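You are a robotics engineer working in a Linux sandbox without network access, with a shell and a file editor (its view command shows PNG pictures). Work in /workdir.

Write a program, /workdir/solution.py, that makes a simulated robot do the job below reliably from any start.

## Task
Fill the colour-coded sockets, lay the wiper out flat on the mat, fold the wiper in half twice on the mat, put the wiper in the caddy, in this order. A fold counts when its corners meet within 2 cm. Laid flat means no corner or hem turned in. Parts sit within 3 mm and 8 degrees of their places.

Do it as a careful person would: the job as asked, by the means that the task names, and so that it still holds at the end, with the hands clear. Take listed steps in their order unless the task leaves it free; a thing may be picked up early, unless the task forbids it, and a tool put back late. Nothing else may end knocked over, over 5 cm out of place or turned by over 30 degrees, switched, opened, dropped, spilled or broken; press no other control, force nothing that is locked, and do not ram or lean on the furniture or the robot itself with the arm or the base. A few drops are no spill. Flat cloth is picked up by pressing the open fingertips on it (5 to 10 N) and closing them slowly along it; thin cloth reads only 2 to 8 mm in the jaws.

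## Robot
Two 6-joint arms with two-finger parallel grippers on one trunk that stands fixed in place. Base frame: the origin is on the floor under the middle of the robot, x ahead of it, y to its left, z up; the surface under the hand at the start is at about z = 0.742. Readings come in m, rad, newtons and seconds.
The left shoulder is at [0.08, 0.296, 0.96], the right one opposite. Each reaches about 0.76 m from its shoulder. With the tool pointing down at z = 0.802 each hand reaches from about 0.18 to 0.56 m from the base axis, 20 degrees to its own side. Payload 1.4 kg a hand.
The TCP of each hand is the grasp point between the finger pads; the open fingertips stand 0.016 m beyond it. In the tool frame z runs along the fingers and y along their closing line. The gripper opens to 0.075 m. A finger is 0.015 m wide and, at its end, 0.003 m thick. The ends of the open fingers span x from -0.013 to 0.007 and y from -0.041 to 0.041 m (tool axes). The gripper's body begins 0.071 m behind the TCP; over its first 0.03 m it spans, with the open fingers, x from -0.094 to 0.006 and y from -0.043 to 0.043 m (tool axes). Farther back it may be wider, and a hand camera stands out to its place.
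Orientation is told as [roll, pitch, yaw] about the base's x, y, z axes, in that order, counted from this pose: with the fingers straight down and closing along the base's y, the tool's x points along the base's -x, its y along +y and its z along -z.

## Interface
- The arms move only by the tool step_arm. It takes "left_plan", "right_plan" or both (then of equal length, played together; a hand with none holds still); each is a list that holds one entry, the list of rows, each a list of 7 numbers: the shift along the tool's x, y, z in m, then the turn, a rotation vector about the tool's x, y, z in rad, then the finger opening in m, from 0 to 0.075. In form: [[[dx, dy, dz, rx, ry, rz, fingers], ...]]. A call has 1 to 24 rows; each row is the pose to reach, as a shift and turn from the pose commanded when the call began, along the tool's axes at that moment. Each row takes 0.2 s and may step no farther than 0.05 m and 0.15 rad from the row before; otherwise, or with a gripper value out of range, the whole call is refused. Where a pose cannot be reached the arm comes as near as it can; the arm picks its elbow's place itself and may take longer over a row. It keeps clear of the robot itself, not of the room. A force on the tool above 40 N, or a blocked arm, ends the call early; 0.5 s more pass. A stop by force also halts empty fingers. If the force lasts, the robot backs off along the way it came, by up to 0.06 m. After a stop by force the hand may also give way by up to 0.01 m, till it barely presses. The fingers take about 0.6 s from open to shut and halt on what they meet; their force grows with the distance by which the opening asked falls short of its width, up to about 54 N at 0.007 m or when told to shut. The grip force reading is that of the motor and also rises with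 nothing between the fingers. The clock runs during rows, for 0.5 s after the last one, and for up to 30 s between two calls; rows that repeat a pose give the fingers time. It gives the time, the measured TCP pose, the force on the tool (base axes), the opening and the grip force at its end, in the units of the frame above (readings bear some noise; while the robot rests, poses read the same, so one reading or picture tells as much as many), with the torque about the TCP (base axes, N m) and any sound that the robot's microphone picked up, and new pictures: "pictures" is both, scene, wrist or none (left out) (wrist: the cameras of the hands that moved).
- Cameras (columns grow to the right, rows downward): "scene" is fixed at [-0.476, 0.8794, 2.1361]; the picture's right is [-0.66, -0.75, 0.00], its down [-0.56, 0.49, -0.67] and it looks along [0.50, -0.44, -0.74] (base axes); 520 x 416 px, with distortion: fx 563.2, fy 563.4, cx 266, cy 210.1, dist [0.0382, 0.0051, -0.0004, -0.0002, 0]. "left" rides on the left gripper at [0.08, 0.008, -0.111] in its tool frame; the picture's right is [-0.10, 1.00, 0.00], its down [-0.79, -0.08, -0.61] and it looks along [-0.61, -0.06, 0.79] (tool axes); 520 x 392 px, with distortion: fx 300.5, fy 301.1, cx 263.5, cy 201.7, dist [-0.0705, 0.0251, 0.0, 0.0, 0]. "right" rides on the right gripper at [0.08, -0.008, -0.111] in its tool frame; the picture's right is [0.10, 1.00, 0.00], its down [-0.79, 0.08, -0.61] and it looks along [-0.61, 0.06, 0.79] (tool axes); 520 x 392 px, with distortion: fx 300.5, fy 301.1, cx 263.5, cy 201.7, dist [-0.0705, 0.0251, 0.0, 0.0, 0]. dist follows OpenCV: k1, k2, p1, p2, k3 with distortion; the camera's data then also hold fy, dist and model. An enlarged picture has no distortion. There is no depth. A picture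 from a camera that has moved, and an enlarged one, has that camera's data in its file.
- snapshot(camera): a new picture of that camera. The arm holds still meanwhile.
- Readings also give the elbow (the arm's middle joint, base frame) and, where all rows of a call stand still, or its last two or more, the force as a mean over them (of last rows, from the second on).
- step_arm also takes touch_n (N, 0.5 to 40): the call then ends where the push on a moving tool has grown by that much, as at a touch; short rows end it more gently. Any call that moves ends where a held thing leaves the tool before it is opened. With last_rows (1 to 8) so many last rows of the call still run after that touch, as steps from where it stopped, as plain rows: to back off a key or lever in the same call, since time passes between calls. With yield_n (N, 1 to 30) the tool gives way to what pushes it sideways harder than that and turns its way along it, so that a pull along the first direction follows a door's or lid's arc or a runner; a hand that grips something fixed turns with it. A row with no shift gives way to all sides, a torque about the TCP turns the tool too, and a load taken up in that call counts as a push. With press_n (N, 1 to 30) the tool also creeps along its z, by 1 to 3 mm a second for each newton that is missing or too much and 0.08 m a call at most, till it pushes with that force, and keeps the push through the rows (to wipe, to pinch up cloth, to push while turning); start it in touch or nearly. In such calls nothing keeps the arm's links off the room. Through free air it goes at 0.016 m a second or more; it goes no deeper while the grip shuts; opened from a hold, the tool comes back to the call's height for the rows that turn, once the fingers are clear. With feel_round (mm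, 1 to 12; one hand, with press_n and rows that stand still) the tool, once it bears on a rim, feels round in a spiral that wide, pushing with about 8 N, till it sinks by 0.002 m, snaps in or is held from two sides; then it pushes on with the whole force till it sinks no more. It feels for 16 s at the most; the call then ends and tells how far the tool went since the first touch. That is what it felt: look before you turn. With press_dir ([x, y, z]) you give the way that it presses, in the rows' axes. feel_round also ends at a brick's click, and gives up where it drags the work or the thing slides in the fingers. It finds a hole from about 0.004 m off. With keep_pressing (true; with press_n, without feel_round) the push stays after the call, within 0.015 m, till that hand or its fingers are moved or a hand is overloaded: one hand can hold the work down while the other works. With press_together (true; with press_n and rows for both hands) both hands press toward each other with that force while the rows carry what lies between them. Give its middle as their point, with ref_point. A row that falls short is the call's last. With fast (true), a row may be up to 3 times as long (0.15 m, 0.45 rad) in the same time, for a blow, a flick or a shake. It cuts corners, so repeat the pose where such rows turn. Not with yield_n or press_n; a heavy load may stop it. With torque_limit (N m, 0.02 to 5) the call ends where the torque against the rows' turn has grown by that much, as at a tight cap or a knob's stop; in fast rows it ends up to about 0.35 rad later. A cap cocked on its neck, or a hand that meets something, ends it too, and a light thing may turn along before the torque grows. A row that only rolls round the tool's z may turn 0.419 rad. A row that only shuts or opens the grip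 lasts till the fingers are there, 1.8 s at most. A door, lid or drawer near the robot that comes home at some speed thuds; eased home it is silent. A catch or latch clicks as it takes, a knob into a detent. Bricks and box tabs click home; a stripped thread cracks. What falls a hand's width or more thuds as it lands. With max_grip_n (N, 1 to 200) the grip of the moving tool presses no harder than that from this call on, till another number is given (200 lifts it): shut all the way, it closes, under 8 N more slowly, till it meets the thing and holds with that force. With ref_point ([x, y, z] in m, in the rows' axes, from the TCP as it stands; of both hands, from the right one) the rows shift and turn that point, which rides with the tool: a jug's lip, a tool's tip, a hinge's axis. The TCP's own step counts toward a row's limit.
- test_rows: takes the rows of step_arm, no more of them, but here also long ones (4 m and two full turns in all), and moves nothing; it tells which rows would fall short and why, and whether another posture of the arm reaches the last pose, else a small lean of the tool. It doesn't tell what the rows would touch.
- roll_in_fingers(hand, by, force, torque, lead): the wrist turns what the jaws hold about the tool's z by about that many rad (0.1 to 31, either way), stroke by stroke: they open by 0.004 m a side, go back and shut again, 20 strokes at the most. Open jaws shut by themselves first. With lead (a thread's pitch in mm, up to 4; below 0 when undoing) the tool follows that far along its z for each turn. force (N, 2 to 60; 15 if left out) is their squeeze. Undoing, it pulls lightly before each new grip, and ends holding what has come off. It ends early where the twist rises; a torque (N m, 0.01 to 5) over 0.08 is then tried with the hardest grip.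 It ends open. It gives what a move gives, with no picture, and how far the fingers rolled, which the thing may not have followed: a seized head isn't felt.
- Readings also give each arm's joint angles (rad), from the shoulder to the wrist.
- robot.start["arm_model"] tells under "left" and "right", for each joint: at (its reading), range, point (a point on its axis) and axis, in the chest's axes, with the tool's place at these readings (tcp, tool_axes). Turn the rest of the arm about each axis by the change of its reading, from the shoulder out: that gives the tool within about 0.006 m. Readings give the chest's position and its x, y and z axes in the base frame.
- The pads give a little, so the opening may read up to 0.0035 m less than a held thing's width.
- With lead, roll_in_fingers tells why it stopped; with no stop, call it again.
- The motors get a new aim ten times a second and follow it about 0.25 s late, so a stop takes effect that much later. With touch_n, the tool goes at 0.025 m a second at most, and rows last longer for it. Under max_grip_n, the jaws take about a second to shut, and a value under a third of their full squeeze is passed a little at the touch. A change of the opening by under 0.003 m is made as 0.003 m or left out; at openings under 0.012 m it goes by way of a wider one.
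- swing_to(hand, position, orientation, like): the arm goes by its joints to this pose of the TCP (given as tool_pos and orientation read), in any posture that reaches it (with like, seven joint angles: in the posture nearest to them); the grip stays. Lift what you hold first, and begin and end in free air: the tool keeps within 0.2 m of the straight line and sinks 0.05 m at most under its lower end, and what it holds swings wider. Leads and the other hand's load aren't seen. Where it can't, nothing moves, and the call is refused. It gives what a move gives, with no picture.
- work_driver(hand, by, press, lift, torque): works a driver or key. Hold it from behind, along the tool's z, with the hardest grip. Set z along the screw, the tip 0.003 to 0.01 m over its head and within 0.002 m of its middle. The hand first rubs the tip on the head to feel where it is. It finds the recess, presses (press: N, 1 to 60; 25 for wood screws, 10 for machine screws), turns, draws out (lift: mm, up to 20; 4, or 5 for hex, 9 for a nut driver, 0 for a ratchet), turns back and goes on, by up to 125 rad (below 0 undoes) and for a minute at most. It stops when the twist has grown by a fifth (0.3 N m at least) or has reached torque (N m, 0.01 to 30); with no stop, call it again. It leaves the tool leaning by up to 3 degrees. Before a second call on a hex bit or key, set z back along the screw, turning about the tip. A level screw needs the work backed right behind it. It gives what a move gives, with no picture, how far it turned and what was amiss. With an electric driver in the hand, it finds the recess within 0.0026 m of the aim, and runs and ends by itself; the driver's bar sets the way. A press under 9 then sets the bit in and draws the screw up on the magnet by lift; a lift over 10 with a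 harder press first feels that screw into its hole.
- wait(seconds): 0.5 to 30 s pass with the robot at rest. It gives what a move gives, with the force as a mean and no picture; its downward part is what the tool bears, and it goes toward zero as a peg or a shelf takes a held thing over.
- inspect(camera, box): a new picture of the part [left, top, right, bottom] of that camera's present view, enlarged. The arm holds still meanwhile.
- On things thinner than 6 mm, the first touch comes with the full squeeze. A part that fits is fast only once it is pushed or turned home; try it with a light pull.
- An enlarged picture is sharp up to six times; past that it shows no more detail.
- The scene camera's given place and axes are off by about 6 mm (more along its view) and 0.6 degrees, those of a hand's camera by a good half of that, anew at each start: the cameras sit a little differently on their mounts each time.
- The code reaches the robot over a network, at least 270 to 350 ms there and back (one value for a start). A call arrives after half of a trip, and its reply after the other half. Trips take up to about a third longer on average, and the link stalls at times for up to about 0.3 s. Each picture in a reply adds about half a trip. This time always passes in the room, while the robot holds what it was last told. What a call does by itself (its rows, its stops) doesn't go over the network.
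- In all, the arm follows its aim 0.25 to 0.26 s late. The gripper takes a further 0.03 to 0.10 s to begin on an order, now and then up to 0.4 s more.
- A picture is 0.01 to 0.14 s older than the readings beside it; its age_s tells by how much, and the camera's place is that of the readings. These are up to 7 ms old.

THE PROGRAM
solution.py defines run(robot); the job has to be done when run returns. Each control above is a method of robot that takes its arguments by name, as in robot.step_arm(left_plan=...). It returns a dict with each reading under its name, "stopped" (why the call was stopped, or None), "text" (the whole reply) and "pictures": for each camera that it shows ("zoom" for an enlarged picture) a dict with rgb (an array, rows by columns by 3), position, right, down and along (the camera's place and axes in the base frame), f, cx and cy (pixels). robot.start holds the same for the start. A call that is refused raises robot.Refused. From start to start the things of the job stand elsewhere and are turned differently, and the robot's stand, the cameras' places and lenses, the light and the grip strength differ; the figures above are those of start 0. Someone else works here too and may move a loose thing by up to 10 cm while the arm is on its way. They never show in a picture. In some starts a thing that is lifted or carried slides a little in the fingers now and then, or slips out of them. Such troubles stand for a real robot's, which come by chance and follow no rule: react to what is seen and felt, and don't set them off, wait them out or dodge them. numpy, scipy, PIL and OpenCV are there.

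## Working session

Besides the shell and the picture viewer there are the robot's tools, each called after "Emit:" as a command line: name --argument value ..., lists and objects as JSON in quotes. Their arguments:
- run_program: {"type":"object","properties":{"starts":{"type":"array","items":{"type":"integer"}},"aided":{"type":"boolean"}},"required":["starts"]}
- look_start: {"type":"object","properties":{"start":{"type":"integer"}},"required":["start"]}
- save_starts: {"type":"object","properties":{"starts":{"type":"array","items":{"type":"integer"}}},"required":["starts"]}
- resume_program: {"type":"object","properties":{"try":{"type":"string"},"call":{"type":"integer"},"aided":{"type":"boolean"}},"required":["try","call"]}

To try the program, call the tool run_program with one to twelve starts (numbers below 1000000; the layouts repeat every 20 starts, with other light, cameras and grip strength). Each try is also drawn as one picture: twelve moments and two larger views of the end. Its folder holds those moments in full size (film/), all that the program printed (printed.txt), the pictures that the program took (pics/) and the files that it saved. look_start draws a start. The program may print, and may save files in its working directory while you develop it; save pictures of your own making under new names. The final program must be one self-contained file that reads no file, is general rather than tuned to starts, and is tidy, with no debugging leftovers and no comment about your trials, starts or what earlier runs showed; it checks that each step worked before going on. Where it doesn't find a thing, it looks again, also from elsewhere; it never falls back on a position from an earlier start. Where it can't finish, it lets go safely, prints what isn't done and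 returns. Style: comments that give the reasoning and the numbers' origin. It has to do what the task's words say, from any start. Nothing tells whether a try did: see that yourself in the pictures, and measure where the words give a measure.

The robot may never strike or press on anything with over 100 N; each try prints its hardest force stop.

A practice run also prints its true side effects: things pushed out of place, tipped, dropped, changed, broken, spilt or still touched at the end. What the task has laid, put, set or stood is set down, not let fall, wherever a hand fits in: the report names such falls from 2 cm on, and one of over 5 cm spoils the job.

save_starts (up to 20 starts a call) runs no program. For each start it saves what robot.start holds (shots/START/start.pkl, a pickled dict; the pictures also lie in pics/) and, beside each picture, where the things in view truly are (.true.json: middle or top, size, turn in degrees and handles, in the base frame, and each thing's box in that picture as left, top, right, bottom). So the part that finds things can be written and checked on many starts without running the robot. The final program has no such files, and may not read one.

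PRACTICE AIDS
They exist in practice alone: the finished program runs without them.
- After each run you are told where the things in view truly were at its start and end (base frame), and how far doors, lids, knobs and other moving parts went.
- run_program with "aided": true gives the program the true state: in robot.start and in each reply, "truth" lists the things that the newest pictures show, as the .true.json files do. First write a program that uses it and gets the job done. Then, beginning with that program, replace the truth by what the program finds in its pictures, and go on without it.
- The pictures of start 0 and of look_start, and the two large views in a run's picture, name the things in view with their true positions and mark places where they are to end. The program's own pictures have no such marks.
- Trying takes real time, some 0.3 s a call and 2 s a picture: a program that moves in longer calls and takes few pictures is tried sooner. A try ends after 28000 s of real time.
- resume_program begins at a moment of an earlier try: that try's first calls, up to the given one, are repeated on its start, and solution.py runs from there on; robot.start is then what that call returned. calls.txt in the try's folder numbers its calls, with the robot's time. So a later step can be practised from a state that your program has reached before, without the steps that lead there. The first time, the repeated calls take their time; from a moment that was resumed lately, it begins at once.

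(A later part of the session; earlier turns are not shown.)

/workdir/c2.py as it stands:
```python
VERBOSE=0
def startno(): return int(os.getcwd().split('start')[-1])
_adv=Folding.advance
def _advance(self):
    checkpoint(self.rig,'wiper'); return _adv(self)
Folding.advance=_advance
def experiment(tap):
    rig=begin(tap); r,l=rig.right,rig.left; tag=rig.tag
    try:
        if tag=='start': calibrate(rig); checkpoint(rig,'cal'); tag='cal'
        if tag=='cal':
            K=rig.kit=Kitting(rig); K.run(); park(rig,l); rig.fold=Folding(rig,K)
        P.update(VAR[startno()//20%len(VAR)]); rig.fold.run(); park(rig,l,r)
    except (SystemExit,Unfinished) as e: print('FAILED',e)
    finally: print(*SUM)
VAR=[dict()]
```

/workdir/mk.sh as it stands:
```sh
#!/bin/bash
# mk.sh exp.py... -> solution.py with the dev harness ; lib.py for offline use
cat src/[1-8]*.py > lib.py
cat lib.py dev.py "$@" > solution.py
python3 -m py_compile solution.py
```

Emit:
resume_program --try "103_start11" --call 351 --aided true

```text
start 11: the program ran to its end; ended at 633 s after 43 calls; force stops 0; side effects: none; picture: runs/120_start11/film.png
truly, at the start (base frame, m): oil dropper middle [0.296, 0.458, 0.782], turned 135.0 degrees; tip brush middle [0.296, 0.29, 0.776], turned 40.0 degrees; green gauge middle [0.285, 0.353, 0.773], turned -71.0 degrees; red gauge middle [0.377, 0.485, 0.773], turned -61.0 degrees; wax stick middle [0.456, 0.438, 0.771], turned -56.0 degrees; wiper middle [0.389, -0.453, 0.741], its own corners [[0.229, -0.315, 0.742], [0.217, -0.582, 0.74], [0.554, -0.597, 0.741], [0.561, -0.319, 0.741]], 99% lying open; mat top [0.47, -0.07, 0.742], turned -90.0 degrees; caddy top [0.538, 0.275, 0.744], turned -90.0 degrees; caddy middle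 [0.51, 0.275, 0.752], turned -90.0 degrees
truly, at the end (base frame, m): oil dropper middle [0.377, 0.355, 0.786], turned 163.0 degrees; tip brush middle [0.379, 0.314, 0.78], turned 67.0 degrees; green gauge middle [0.378, 0.275, 0.776], turned -85.0 degrees; red gauge middle [0.378, 0.234, 0.776], turned -31.0 degrees; wax stick middle [0.378, 0.194, 0.774], turned -61.0 degrees; wiper middle [0.513, 0.241, 0.748], its own corners [[0.585, 0.176, 0.762], [0.588, 0.172, 0.745], [0.589, 0.172, 0.756], [0.585, 0.172, 0.763]], 26% lying open; caddy top [0.538, 0.275, 0.744], turned -90.0 degrees; caddy middle [0.51, 0.275, 0.752], turned -90.0 degrees; leaflet middle [0.819, 0.01, 0.873], turned -90.0 degrees
variant 0
356 seen t568 [[595,-35,13],[598,-36,1],[600,-39,3],[596,-41,10]] top15 w75.0,75.0 | size[169 138] flaw5 [5 4 3 3] err[5 4 4 1] uns0 folds2
368 seen t586 [[598,-140,13],[601,-141,1],[603,-144,3],[600,-146,10]] top15 w75.0,75.0 | size[169 138] flaw4 [4 4 4 3] err[5 4 2 2] uns0 folds2
375 scooped t601 [[597,-142,13],[601,-143,1],[603,-146,2],[599,-148,11]] top22 w3.7,75.0
trying again: let go
388 seen t624 [[582,178,20],[585,174,3],[586,174,14],[582,174,21]] top21 w29.7,75.0 | size[166 125] flaw10 [5 1 2 2] err[17 21 21 21] uns0 folds2
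P12(3,2,2|5,-2,9|-1,-3,12) P12 [3.7,19] cad0 P18(-0,1,11|0,-3,18|-4,-3,17)
```

```bash
cd /workdir && ./mk.sh cdev.py c2.py
```

```text
(no output)
```

Emit:
run_program --starts '[22,27,30,34,35,38,33,23,26,36,58,39]' --aided true

```text
start 22: the program ran to its end; ended at 542 s after 325 calls; force stops 0; side effects: none; picture: runs/121_start22/film.png
truly, at the start (base frame, m): oil dropper middle [0.315, 0.266, 0.782], turned 121.0 degrees; tip brush middle [0.323, 0.36, 0.776], turned 10.0 degrees; green gauge middle [0.486, 0.575, 0.773], turned -155.0 degrees; red gauge middle [0.439, 0.475, 0.773], turned -120.0 degrees; wax stick middle [0.318, 0.498, 0.771], turned -19.0 degrees; wiper middle [0.516, -0.319, 0.742], its own corners [[0.347, -0.192, 0.744], [0.351, -0.458, 0.742], [0.689, -0.453, 0.741], [0.68, -0.175, 0.743]], 100% lying open; mat top [0.52, -0.02, 0.742], turned -90.0 degrees; caddy top [0.588, 0.325, 0.744], turned -90.0 degrees
truly, at the end (base frame, m): oil dropper middle [0.428, 0.405, 0.786], turned 150.0 degrees; tip brush middle [0.428, 0.365, 0.78], turned 29.0 degrees; green gauge middle [0.428, 0.325, 0.776], turned -57.0 degrees; red gauge middle [0.429, 0.284, 0.776], turned -91.0 degrees; wax stick middle [0.427, 0.245, 0.774], turned -25.0 degrees; wiper middle [0.566, 0.325, 0.748], its own corners [[0.642, 0.258, 0.758], [0.644, 0.259, 0.745], [0.646, 0.258, 0.747], [0.644, 0.256, 0.757]], 26% lying open; mat top [0.52, -0.02, 0.742], turned -90.0 degrees; caddy top [0.588, 0.325, 0.744], turned -90.0 degrees; caddy middle [0.56, 0.325, 0.752], turned -90.0 degrees
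truly, parts that move: spares box lid flap turns from 90 (shut) to 0 (open) degrees: 0 at the start, 0 to 0 on the way, 0 at the end; spares box lid turns from 90 (shut) to 0 (open) degrees: 0 at the start, 0 to 0 on the way, 0 at the end; spares box right lid wing turns from 90 (shut) to 0 (open) degrees: 0 at the start, 0 to 0 on the way, 0 at the end
F8 F4 S8 S7 S7 [3.9,3.8] P24(1,2,2|-6,-1,17|-12,-8,19) P23 P13(1,2,2|3,-0,11|-0,-4,12) P13 [3.6,19] in 0.14 0.15 0.15 cad0 P13

start 27: the program ran to its end; ended at 631 s after 371 calls; force stops 0; side effects: none; picture: runs/121_start27/film.png
truly, at the start (base frame, m): oil dropper middle [0.282, 0.323, 0.782], turned -111.0 degrees; tip brush middle [0.286, 0.163, 0.776], turned -98.0 degrees; green gauge middle [0.31, 0.366, 0.773], turned 90.0 degrees; red gauge middle [0.308, 0.251, 0.773], turned -119.0 degrees; wax stick middle [0.287, 0.109, 0.771], turned -105.0 degrees; wiper middle [0.437, -0.412, 0.742], its own corners [[0.281, -0.269, 0.744], [0.26, -0.535, 0.742], [0.597, -0.562, 0.741], [0.614, -0.284, 0.743]], 99% lying open; mat top [0.47, -0.12, 0.742], turned -90.0 degrees; caddy top [0.538, 0.225, 0.744], turned -90.0 degrees; caddy middle [0.51, 0.225, 0.752], turned -90.0 degrees
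truly, at the end (base frame, m): oil dropper middle [0.379, 0.304, 0.786], turned -84.0 degrees; tip brush middle [0.379, 0.264, 0.78], turned -104.0 degrees; green gauge middle [0.319, -0.01, 0.775], turned 78.0 degrees; red gauge middle [0.379, 0.184, 0.776], turned -88.0 degrees; wax stick middle [0.378, 0.145, 0.774], turned -55.0 degrees; wiper middle [0.437, -0.412, 0.742], its own corners [[0.281, -0.269, 0.744], [0.26, -0.535, 0.742], [0.597, -0.562, 0.741], [0.614, -0.284, 0.743]], 99% lying open; mat top [0.47, -0.12, 0.742], turned -90.0 degrees; caddy top [0.539, 0.224, 0.744], turned -90.0 degrees; caddy middle [0.511, 0.224, 0.752], turned -90.0 degrees
truly, parts that move: spares box lid flap turns from 90 (shut) to 0 (open) degrees: 0 at the start, 0 to 0 on the way, 0 at the end
trying again: the green gauge slipped from the fingers
trying again: the green gauge is nowhere to be seen
trying again: the green gauge is nowhere to be seen
trying again: the green gauge is nowhere to be seen
trying again: the green gauge is no longer where it was
trying again: the green gauge is nowhere to be seen
trying again: the green gauge slipped from the fingers
trying again: the fingers didn't close on the green gauge
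trying again: the left hand can't reach [ 0.319 -0.02   0.85 ]
trying again: the left hand can't reach [ 0.319 -0.021  0.85 ]
trying again: the left hand can't reach [ 0.32  -0.021  0.85 ]
trying again: the left hand can't reach [ 0.319 -0.021  0.85 ]
trying again: the left hand can't reach [ 0.319 -0.021  0.83 ]
trying again: the left hand can't reach [ 0.318 -0.02   0.85 ]
trying again: the left hand can't reach [ 0.318 -0.021  0.85 ]
trying again: the left hand can't reach [ 0.318 -0.021  0.85 ]
trying again: the left hand can't reach [ 0.318 -0.021  0.85 ]
trying again: the left hand can't reach [ 0.319 -0.021  0.85 ]
trying again: the left hand can't reach [ 0.319 -0.021  0.85 ]
trying again: the left hand can't reach [ 0.319 -0.021  0.85 ]
trying again: the left hand can't reach [ 0.319 -0.021  0.85 ]
trying again: the left hand can't reach [ 0.319 -0.021  0.85 ]
trying again: the left hand can't reach [ 0.319 -0.021  0.85 ]
trying again: the left hand can't reach [ 0.319 -0.021  0.85 ]
trying again: the left hand can't reach [ 0.319 -0.021  0.85 ]
trying again: the left hand can't reach [ 0.319 -0.021  0.85 ]
FAILED not in their sockets: green gauge

start 30: the program ran to its end; ended at 1053 s after 652 calls; force stops 0; side effects: none; picture: runs/121_start30/film.png
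truly, at the start (base frame, m): oil dropper middle [0.346, 0.283, 0.782], turned 48.0 degrees; tip brush middle [0.376, 0.43, 0.776], turned 112.0 degrees; green gauge middle [0.365, 0.346, 0.773], turned -150.0 degrees; red gauge middle [0.318, 0.193, 0.773], turned -92.0 degrees; wax stick middle [0.323, 0.389, 0.771], turned -105.0 degrees; wiper middle [0.448, -0.496, 0.741], its own corners [[0.249, -0.444, 0.72], [0.351, -0.688, 0.742], [0.66, -0.551, 0.741], [0.542, -0.299, 0.743]], 99% lying open; mat top [0.52, -0.12, 0.742], turned -90.0 degrees; caddy top [0.588, 0.225, 0.744], turned -90.0 degrees; caddy middle [0.56, 0.225, 0.752], turned -90.0 degrees
truly, at the end (base frame, m): oil dropper middle [0.427, 0.305, 0.786], turned 76.0 degrees; tip brush middle [0.428, 0.264, 0.78], turned 132.0 degrees; green gauge middle [0.428, 0.224, 0.776], turned -164.0 degrees; red gauge middle [0.428, 0.184, 0.776], turned -63.0 degrees; wax stick middle [0.427, 0.145, 0.774], turned -111.0 degrees; wiper middle [0.549, -0.14, 0.747], its own corners [[0.619, -0.195, 0.747], [0.608, -0.211, 0.743], [0.661, -0.177, 0.743], [0.614, -0.233, 0.755]], 31% lying open; mat top [0.52, -0.12, 0.742], turned -90.0 degrees; caddy top [0.588, 0.225, 0.744], turned -90.0 degrees; caddy middle [0.56, 0.225, 0.752], turned -90.0 degrees; leaflet middle [0.869, -0.04, 0.873], turned -90.0 degrees
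truly, parts that move: spares box lid flap turns from 90 (shut) to 0 (open) degrees: 0 at the start, 0 to 0 on the way, 0 at the end
trying again: the fingers caught too little of the wiper
trying again: the fingers caught too little of the wiper
trying again: the left hand can't reach [0.562 0.163 0.796]
trying again: the left hand can't reach [0.562 0.163 0.796]
trying again: the left hand can't reach [0.562 0.152 0.796]
trying again: the left hand can't reach [0.562 0.162 0.796]
trying again: the left hand can't reach [0.562 0.163 0.796]
trying again: the left hand can't reach [ 0.563 -0.088  0.766]
trying again: the left hand can't reach [ 0.571 -0.055  0.802]
trying again: the left hand can't reach [ 0.561 -0.095  0.755]
trying again: the left hand can't reach [ 0.567 -0.075  0.78 ]
trying again: the left hand can't reach [ 0.563 -0.089  0.766]
trying again: the left hand can't reach [ 0.56  -0.096  0.752]
trying again: the left hand can't reach [ 0.563 -0.087  0.766]
trying again: the left hand can't reach [ 0.563 -0.089  0.757]
trying again: the left hand can't reach [ 0.561 -0.095  0.753]
trying again: the left hand can't reach [ 0.565 -0.081  0.773]
trying again: the left hand can't reach [ 0.563 -0.086  0.766]
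FAILED the wiper's moves don't lead to the goal
F8 F2 F2 F4 S26 S27 S27 S47 S47 [3.5,4.1] P71(-40,47,0|19,10,12|-16,4,5) P72(-39,48,0|20,9,12|-13,5,6) P74 P73(-41,46,0|21,9,12|-13,6,4) [2.9,20] cad0 P74 [3.6,19] cad0 P75(-41,49,0|22,9,12|-14,8,4) [2.7,19] cad0 P73 P73 [2.7,19] cad0 P74 P73 [2.8,18] cad0 P74(-39,49,0|21,8,12|-17,9,4) cad0 P74 cad0 P74 cad0 P74 cad0 P74 cad0 P74 cad0 P74 cad0 P74 cad0 P74 cad0 P74 cad0 P74 cad0

start 34: the program ran to its end; ended at 638 s after 406 calls; force stops 0; side effects: none; picture: runs/121_start34/film.png
truly, at the start (base frame, m): oil dropper middle [0.457, 0.541, 0.782], turned -83.0 degrees; tip brush middle [0.304, 0.335, 0.776], turned 121.0 degrees; green gauge middle [0.265, 0.554, 0.773], turned 172.0 degrees; red gauge middle [0.275, 0.235, 0.773], turned -110.0 degrees; wax stick middle [0.292, 0.285, 0.771], turned 85.0 degrees; wiper middle [0.488, -0.35, 0.742], its own corners [[0.297, -0.258, 0.742], [0.355, -0.518, 0.742], [0.685, -0.446, 0.741], [0.62, -0.176, 0.743]], 99% lying open; mat top [0.47, -0.02, 0.742], turned -90.0 degrees; caddy top [0.538, 0.325, 0.744], turned -90.0 degrees; caddy middle [0.51, 0.325, 0.752], turned -90.0 degrees; spares box lid flap middle [0.44, 0.905, 0.741], turned to 0.0 degrees (shut 90.0, open 0.0)
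truly, at the end (base frame, m): oil dropper middle [0.378, 0.405, 0.786], turned -55.0 degrees; tip brush middle [0.378, 0.364, 0.78], turned 141.0 degrees; green gauge middle [0.378, 0.324, 0.776], turned 157.0 degrees; red gauge middle [0.378, 0.284, 0.776], turned -82.0 degrees; wax stick middle [0.378, 0.244, 0.774], turned -155.0 degrees; wiper middle [0.521, 0.322, 0.748], its own corners [[0.599, 0.256, 0.75], [0.586, 0.248, 0.745], [0.596, 0.252, 0.747], [0.594, 0.245, 0.758]], 26% lying open; mat top [0.47, -0.02, 0.742], turned -90.0 degrees; caddy top [0.538, 0.325, 0.744], turned -90.0 degrees; caddy middle [0.51, 0.325, 0.752], turned -90.0 degrees
truly, parts that move: spares box lid flap turns from 90 (shut) to 0 (open) degrees: 0 at the start, 0 to 0 on the way, 0 at the end
trying again: the fingers caught too little of the wiper
F8 F2 F2 F3 S8 S8 S7 S5 [3.7,4.1] P29(-7,12,1|-5,11,17|-18,11,20) P27 P17(-7,11,1|6,12,11|-5,13,6) P18 [3.3,20] in 0.15 0.00 0.00 cad0 P16(-5,9,2|2,8,13|-10,12,5)

start 35: the program ran to its end; ended at 1023 s after 629 calls; force stops 0; side effects: none; picture: runs/121_start35/film.png
truly, at the start (base frame, m): oil dropper middle [0.399, 0.428, 0.782], turned 24.0 degrees; tip brush middle [0.332, 0.428, 0.776], turned -46.0 degrees; green gauge middle [0.31, 0.304, 0.773], turned -88.0 degrees; red gauge middle [0.305, 0.19, 0.773], turned -80.0 degrees; wax stick middle [0.262, 0.303, 0.771], turned 6.0 degrees; wiper middle [0.42, -0.393, 0.742], its own corners [[0.221, -0.321, 0.742], [0.305, -0.575, 0.742], [0.626, -0.468, 0.741], [0.533, -0.206, 0.743]], 99% lying open; mat top [0.47, -0.07, 0.742], turned -90.0 degrees; caddy top [0.538, 0.275, 0.744], turned -90.0 degrees; caddy middle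 [0.51, 0.275, 0.752], turned -90.0 degrees
truly, at the end (base frame, m): wax stick middle [0.378, 0.194, 0.774], turned 25.0 degrees; wiper middle [0.381, -0.071, 0.745], its own corners [[0.251, -0.009, 0.743], [0.526, -0.019, 0.743], [0.508, 0.031, 0.743], [0.275, 0.011, 0.76]], 52% lying open; mat top [0.47, -0.07, 0.742], turned -90.0 degrees; caddy top [0.538, 0.275, 0.744], turned -90.0 degrees; caddy middle [0.51, 0.275, 0.752], turned -90.0 degrees
truly, parts that move: spares box lid flap turns from 90 (shut) to 0 (open) degrees: 0 at the start, 0 to 0 on the way, 0 at the end
trying again: the fingers caught too little of the wiper
trying again: the fingers caught too little of the wiper
trying again: the fingers caught too little of the wiper
trying again: the fingers caught too little of the wiper
trying again: the fingers caught too little of the wiper
trying again: the fingers caught too little of the wiper
trying again: the fingers caught too little of the wiper
trying again: the fingers caught too little of the wiper
trying again: the fingers caught too little of the wiper
trying again: the fingers caught too little of the wiper
trying again: the fingers caught too little of the wiper
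trying again: the fingers caught too little of the wiper
trying again: the fingers caught too little of the wiper
trying again: the fingers caught too little of the wiper
trying again: the fingers caught too little of the wiper
trying again: the wiper lies neither flat nor evenly folded
trying again: the wiper lies neither flat nor evenly folded
FAILED the wiper lies neither flat nor evenly folded
F8 F2 F3 S34 S34 S33 S31 S35 S31 S33 S33 S35 S34 S32 S42 S42 S41 S42 S42 S42 S49 ? ? ?

start 38: the program ran to its end; ended at 670 s after 400 calls; force stops 0; side effects: none; picture: runs/121_start38/film.png
truly, at the start (base frame, m): oil dropper middle [0.517, 0.487, 0.782], turned 81.0 degrees; tip brush middle [0.409, 0.236, 0.776], turned 48.0 degrees; green gauge middle [0.445, 0.529, 0.773], turned 105.0 degrees; red gauge middle [0.455, 0.569, 0.773], turned 98.0 degrees; wax stick middle [0.373, 0.411, 0.771], turned -160.0 degrees; wiper middle [0.511, -0.372, 0.741], its own corners [[0.396, -0.195, 0.744], [0.309, -0.448, 0.739], [0.629, -0.556, 0.741], [0.714, -0.291, 0.741]], 99% lying open; mat top [0.57, -0.02, 0.742], turned -90.0 degrees; caddy top [0.638, 0.325, 0.744], turned -90.0 degrees
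truly, at the end (base frame, m): oil dropper middle [0.478, 0.405, 0.786], turned 179.0 degrees; tip brush middle [0.478, 0.364, 0.78], turned 67.0 degrees; green gauge middle [0.478, 0.325, 0.776], turned 89.0 degrees; red gauge middle [0.479, 0.284, 0.776], turned 59.0 degrees; wax stick middle [0.478, 0.244, 0.774], turned -166.0 degrees; wiper middle [0.608, 0.318, 0.748], its own corners [[0.687, 0.251, 0.75], [0.681, 0.252, 0.745], [0.684, 0.252, 0.747], [0.684, 0.24, 0.755]], 26% lying open; mat top [0.57, -0.02, 0.742], turned -90.0 degrees; caddy top [0.638, 0.325, 0.744], turned -90.0 degrees; caddy middle [0.61, 0.325, 0.752], turned -90.0 degrees
truly, parts that move: spares box lid flap turns from 90 (shut) to 0 (open) degrees: 0 at the start, 0 to 0 on the way, 0 at the end
trying again: the fingers caught too little of the wiper
F8 F2 F3 F4 S6 S6 S6 S6 S10 [4.0,4.3] P18(-1,4,1|12,4,13|-1,2,6) P18 P22(-2,3,1|20,4,3|5,5,2) P21 [3.6,18] in 0.13 0.38 0.33 cad0 P16(-0,3,2|12,4,10|0,6,5)

start 33: the program ran to its end; ended at 532 s after 353 calls; force stops 0; side effects: none; picture: runs/121_start33/film.png
truly, at the start (base frame, m): oil dropper middle [0.348, 0.388, 0.782], turned -39.0 degrees; tip brush middle [0.267, 0.164, 0.776], turned 2.0 degrees; green gauge middle [0.259, 0.267, 0.773], turned -45.0 degrees; red gauge middle [0.194, 0.119, 0.773], turned 40.0 degrees; wax stick middle [0.236, 0.429, 0.771], turned -58.0 degrees; wiper middle [0.437, -0.477, 0.742], its own corners [[0.231, -0.427, 0.742], [0.342, -0.67, 0.742], [0.649, -0.529, 0.741], [0.529, -0.279, 0.743]], 99% lying open; mat top [0.42, -0.12, 0.742], turned -90.0 degrees; caddy top [0.488, 0.225, 0.744], turned -90.0 degrees; caddy middle [0.46, 0.225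, 0.752], turned -90.0 degrees
truly, at the end (base frame, m): oil dropper middle [0.328, 0.305, 0.786], turned -10.0 degrees; tip brush middle [0.328, 0.264, 0.78], turned 46.0 degrees; green gauge middle [0.328, 0.224, 0.776], turned -69.0 degrees; red gauge middle [0.328, 0.184, 0.776], turned 101.0 degrees; wax stick middle [0.329, 0.144, 0.774], turned -62.0 degrees; wiper middle [0.477, 0.232, 0.748], its own corners [[0.552, 0.168, 0.758], [0.557, 0.167, 0.745], [0.56, 0.168, 0.746], [0.556, 0.167, 0.757]], 26% lying open; mat top [0.42, -0.12, 0.742], turned -90.0 degrees; caddy top [0.488, 0.225, 0.744], turned -90.0 degrees; caddy middle [0.46, 0.225, 0.752], turned -90.0 degrees
truly, parts that move: spares box lid flap turns from 90 (shut) to 0 (open) degrees: 0 at the start, 0 to 0 on the way, 0 at the end
F8 F2 F3 F3 S8 S7 S8 [3.9,4.2] P25(1,2,2|-4,-3,17|-11,-11,19) P23(1,2,2|-4,-4,17|-8,-11,18) P14(1,2,2|4,-3,12|2,-9,11) [4.2,18] in 0.15 0.00 0.00 cad0 P14(-1,3,1|0,-1,12|-1,-5,13)

start 23: the program ran to its end; ended at 1139 s after 734 calls; force stops 0; side effects: shift cloth is still touched; picture: runs/121_start23/film.png
truly, at the start (base frame, m): oil dropper middle [0.399, 0.446, 0.782], turned 173.0 degrees; tip brush middle [0.348, 0.194, 0.776], turned 4.0 degrees; green gauge middle [0.309, 0.132, 0.773], turned 69.0 degrees; red gauge middle [0.306, 0.184, 0.773], turned 43.0 degrees; wax stick middle [0.375, 0.376, 0.771], turned 80.0 degrees; wiper middle [0.464, -0.507, 0.741], its own corners [[0.256, -0.465, 0.739], [0.374, -0.699, 0.745], [0.678, -0.553, 0.741], [0.549, -0.306, 0.743]], 99% lying open; mat top [0.52, -0.12, 0.742], turned -90.0 degrees; caddy top [0.588, 0.225, 0.744], turned -90.0 degrees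; caddy middle [0.56, 0.225, 0.752], turned -90.0 degrees
truly, at the end (base frame, m): oil dropper middle [0.428, 0.304, 0.786], turned -158.0 degrees; tip brush middle [0.428, 0.264, 0.78], turned 27.0 degrees; green gauge middle [0.428, 0.224, 0.776], turned 78.0 degrees; red gauge middle [0.428, 0.184, 0.776], turned 83.0 degrees; wax stick middle [0.428, 0.144, 0.774], turned 86.0 degrees; wiper middle [0.561, -0.147, 0.746], its own corners [[0.639, -0.202, 0.751], [0.639, -0.215, 0.743], [0.641, -0.217, 0.745], [0.64, -0.214, 0.757]], 26% lying open; mat top [0.52, -0.12, 0.742], turned -90.0 degrees; caddy top [0.588, 0.225, 0.744], turned -90.0 degrees; caddy middle [0.56, 0.225, 0.752], turned -90.0 degrees; leaflet middle [0.869, -0.04, 0.873], turned -90.0 degrees
truly, parts that move: spares box lid flap turns from 90 (shut) to 0 (open) degrees: 0 at the start, 0 to 0 on the way, 0 at the end
trying again: the left hand can't reach [0.557 0.136 0.796]
trying again: the left hand can't reach [0.558 0.134 0.796]
trying again: the left hand can't reach [0.557 0.135 0.796]
trying again: the left hand can't reach [0.557 0.135 0.796]
trying again: the left hand can't reach [0.558 0.135 0.796]
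trying again: the left hand can't reach [0.557 0.135 0.796]
trying again: the left hand can't reach [0.557 0.136 0.796]
trying again: the left hand can't reach [0.558 0.135 0.796]
trying again: the left hand can't reach [0.558 0.136 0.796]
trying again: the left hand can't reach [0.557 0.135 0.796]
trying again: the left hand can't reach [0.557 0.134 0.796]
trying again: the left hand can't reach [0.557 0.135 0.796]
trying again: the left hand can't reach [0.557 0.136 0.796]
trying again: the left hand can't reach [0.557 0.136 0.796]
trying again: the left hand can't reach [0.557 0.134 0.796]
FAILED the wiper's moves don't lead to the goal
F8 F3 F2 F4 S9 S8 S8 [4.0,6.5] P28(2,3,2|-10,2,18|-17,-7,20) P26 P12(1,3,2|0,2,12|-3,-4,11) P12 [3.4,18] cad0 P13(2,3,2|-0,3,13|-7,-2,9) [2.2,18] cad0 P13 [2.5,19] cad0 P13 [2.5,18] cad0 P13 P13 [2.5,19] cad0 P14(2,3,2|-1,3,13|-10,-0,8) [2.2,19] cad0 P14 P15 [2.5,19] cad0 P14 [2.5,18] cad0 P14 P14 [2.5,18] cad0 P15 [2.8,19] cad0 P14 [2.5,15] cad0 P16 P16(2,2,2|-2,1,13|-13,-1,8) [2.8,19] cad0 P16 [3.4,19] cad0 P16 [2.8,20] cad0 P16 P16 [2.5,20] cad0

start 26: the program ran to its end; ended at 553 s after 351 calls; force stops 0; side effects: none; picture: runs/121_start26/film.png
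truly, at the start (base frame, m): oil dropper middle [0.244, 0.164, 0.782], turned 41.0 degrees; tip brush middle [0.238, 0.301, 0.776], turned 38.0 degrees; green gauge middle [0.215, 0.439, 0.773], turned 8.0 degrees; red gauge middle [0.207, 0.246, 0.773], turned 94.0 degrees; wax stick middle [0.314, 0.366, 0.771], turned -113.0 degrees; wiper middle [0.442, -0.488, 0.741], its own corners [[0.296, -0.335, 0.742], [0.258, -0.599, 0.742], [0.592, -0.647, 0.741], [0.627, -0.371, 0.741]], 99% lying open; mat top [0.42, -0.12, 0.742], turned -90.0 degrees; caddy top [0.488, 0.225, 0.744], turned -90.0 degrees; caddy middle [0.46, 0.225, 0.752], turned -90.0 degrees
truly, at the end (base frame, m): oil dropper middle [0.328, 0.305, 0.786], turned 68.0 degrees; tip brush middle [0.329, 0.264, 0.78], turned 65.0 degrees; green gauge middle [0.328, 0.224, 0.776], turned 19.0 degrees; red gauge middle [0.328, 0.184, 0.776], turned 88.0 degrees; wax stick middle [0.328, 0.144, 0.774], turned -118.0 degrees; wiper middle [0.473, 0.231, 0.748], its own corners [[0.549, 0.164, 0.757], [0.546, 0.16, 0.745], [0.549, 0.16, 0.747], [0.55, 0.161, 0.755]], 26% lying open; mat top [0.42, -0.12, 0.742], turned -90.0 degrees; caddy top [0.488, 0.225, 0.744], turned -90.0 degrees; caddy middle [0.46, 0.225, 0.752], turned -90.0 degrees
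truly, parts that move: spares box lid flap turns from 90 (shut) to 0 (open) degrees: 0 at the start, 0 to 0 on the way, 0 at the end
F7 F5 F6 F6 S5 S5 S5 [3.9,4.0] P23(3,2,2|-4,3,16|-13,-2,18) P21 P12(2,3,2|3,3,10|-2,1,12) [3.7,19] in 0.15 0.00 0.00 cad0 P13(-0,3,2|-1,4,10|-4,3,12)

start 36: the program ran to its end; ended at 592 s after 387 calls; force stops 0; side effects: none; picture: runs/121_start36/film.png
truly, at the start (base frame, m): oil dropper middle [0.355, 0.349, 0.782], turned -24.0 degrees; tip brush middle [0.338, 0.209, 0.776], turned -52.0 degrees; green gauge middle [0.349, 0.287, 0.773], turned 39.0 degrees; red gauge middle [0.325, 0.49, 0.773], turned -51.0 degrees; wax stick middle [0.395, 0.424, 0.771], turned 179.0 degrees; wiper middle [0.516, -0.388, 0.742], its own corners [[0.324, -0.298, 0.742], [0.384, -0.558, 0.742], [0.713, -0.482, 0.741], [0.646, -0.212, 0.743]], 99% lying open; mat top [0.52, -0.07, 0.742], turned -90.0 degrees; caddy top [0.588, 0.275, 0.744], turned -90.0 degrees; caddy middle [0.56, 0.275, 0.752], turned -90.0 degrees
truly, at the end (base frame, m): oil dropper middle [0.427, 0.355, 0.786], turned -7.0 degrees; tip brush middle [0.428, 0.314, 0.78], turned -24.0 degrees; green gauge middle [0.428, 0.274, 0.776], turned 70.0 degrees; red gauge middle [0.429, 0.234, 0.776], turned -15.0 degrees; wax stick middle [0.428, 0.194, 0.774], turned 174.0 degrees; wiper middle [0.564, 0.266, 0.749], its own corners [[0.654, 0.221, 0.757], [0.635, 0.192, 0.745], [0.639, 0.192, 0.746], [0.626, 0.184, 0.759]], 28% lying open; mat top [0.52, -0.07, 0.742], turned -90.0 degrees; caddy top [0.588, 0.275, 0.744], turned -90.0 degrees; caddy middle [0.56, 0.275, 0.752], turned -90.0 degrees
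F8 F2 F4 S9 S9 [4.0,3.7] P25(1,3,2|0,-3,19|-7,-14,19) P25 P24(1,2,2|15,-12,13|7,-17,15) P24 [2.2,19] in 0.14 0.22 0.17 cad0 P46(-0,4,1|9,-8,14|-31,16,12)

start 58: the program ran to its end; ended at 581 s after 371 calls; force stops 0; side effects: none; picture: runs/121_start58/film.png
truly, at the start (base frame, m): oil dropper middle [0.517, 0.487, 0.782], turned 81.0 degrees; tip brush middle [0.409, 0.236, 0.776], turned 48.0 degrees; green gauge middle [0.445, 0.529, 0.773], turned 105.0 degrees; red gauge middle [0.455, 0.569, 0.773], turned 98.0 degrees; wax stick middle [0.373, 0.411, 0.771], turned -160.0 degrees; wiper middle [0.511, -0.372, 0.741], its own corners [[0.396, -0.195, 0.744], [0.309, -0.448, 0.739], [0.629, -0.556, 0.741], [0.714, -0.291, 0.741]], 99% lying open; mat top [0.57, -0.02, 0.742], turned -90.0 degrees; caddy top [0.638, 0.325, 0.744], turned -90.0 degrees
truly, at the end (base frame, m): oil dropper middle [0.477, 0.405, 0.786], turned -171.0 degrees; tip brush middle [0.478, 0.365, 0.78], turned 68.0 degrees; green gauge middle [0.477, 0.325, 0.776], turned 90.0 degrees; red gauge middle [0.478, 0.284, 0.776], turned 59.0 degrees; wax stick middle [0.478, 0.244, 0.774], turned -165.0 degrees; wiper middle [0.601, 0.315, 0.748], its own corners [[0.674, 0.259, 0.76], [0.678, 0.237, 0.745], [0.681, 0.237, 0.746], [0.673, 0.251, 0.758]], 26% lying open; mat top [0.57, -0.02, 0.742], turned -90.0 degrees; caddy top [0.638, 0.325, 0.744], turned -90.0 degrees; caddy middle [0.61, 0.325, 0.752], turned -90.0 degrees
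truly, parts that move: spares box lid flap turns from 90 (shut) to 0 (open) degrees: 0 at the start, 0 to 0 on the way, 0 at the end; spares box right lid wing turns from 90 (shut) to 0 (open) degrees: 0 at the start, 0 to 0 on the way, 0 at the end
F8 F2 F4 F4 S8 S8 S6 S7 [3.9,3.8] P28(2,2,2|-7,-5,18|-16,-11,20) P28 P20(2,2,2|1,-5,13|-3,-12,15) P19 [1.9,19] in 0.13 0.38 0.33 cad0 P27(-0,3,1|-14,-6,13|-22,-5,15)

start 39: the program ran to its end; ended at 573 s after 351 calls; force stops 0; side effects: none; picture: runs/121_start39/film.png
truly, at the start (base frame, m): oil dropper middle [0.256, 0.283, 0.782], turned -114.0 degrees; tip brush middle [0.244, 0.187, 0.776], turned -59.0 degrees; green gauge middle [0.306, 0.443, 0.773], turned 87.0 degrees; red gauge middle [0.252, 0.375, 0.773], turned 92.0 degrees; wax stick middle [0.229, 0.452, 0.771], turned 92.0 degrees; wiper middle [0.401, -0.454, 0.741], its own corners [[0.279, -0.281, 0.742], [0.202, -0.537, 0.742], [0.527, -0.633, 0.741], [0.601, -0.365, 0.741]], 99% lying open; mat top [0.42, -0.07, 0.742], turned -90.0 degrees; caddy top [0.488, 0.275, 0.744], turned -90.0 degrees; caddy middle [0.46, 0.275, 0.752], turned -90.0 degrees
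truly, at the end (base frame, m): oil dropper middle [0.327, 0.354, 0.786], turned -85.0 degrees; tip brush middle [0.328, 0.315, 0.78], turned -46.0 degrees; green gauge middle [0.328, 0.274, 0.776], turned 72.0 degrees; red gauge middle [0.328, 0.234, 0.776], turned 123.0 degrees; wax stick middle [0.328, 0.194, 0.774], turned 88.0 degrees; wiper middle [0.478, 0.276, 0.748], its own corners [[0.56, 0.214, 0.756], [0.555, 0.212, 0.745], [0.558, 0.211, 0.747], [0.559, 0.21, 0.754]], 27% lying open; mat top [0.42, -0.07, 0.742], turned -90.0 degrees; caddy top [0.488, 0.275, 0.744], turned -90.0 degrees; caddy middle [0.46, 0.275, 0.752], turned -90.0 degrees
truly, parts that move: spares box lid flap turns from 90 (shut) to 0 (open) degrees: 0 at the start, 0 to 0 on the way, 0 at the end
F8 F4 F5 F5 F6 S6 S5 S5 [4.0,3.8] P21(2,4,1|2,4,15|-8,1,19) P21 P13(2,3,1|8,4,9|2,3,11) [3.8,20] in 0.15 0.00 0.00 cad0 P12(1,3,2|2,4,9|-2,5,11)
```

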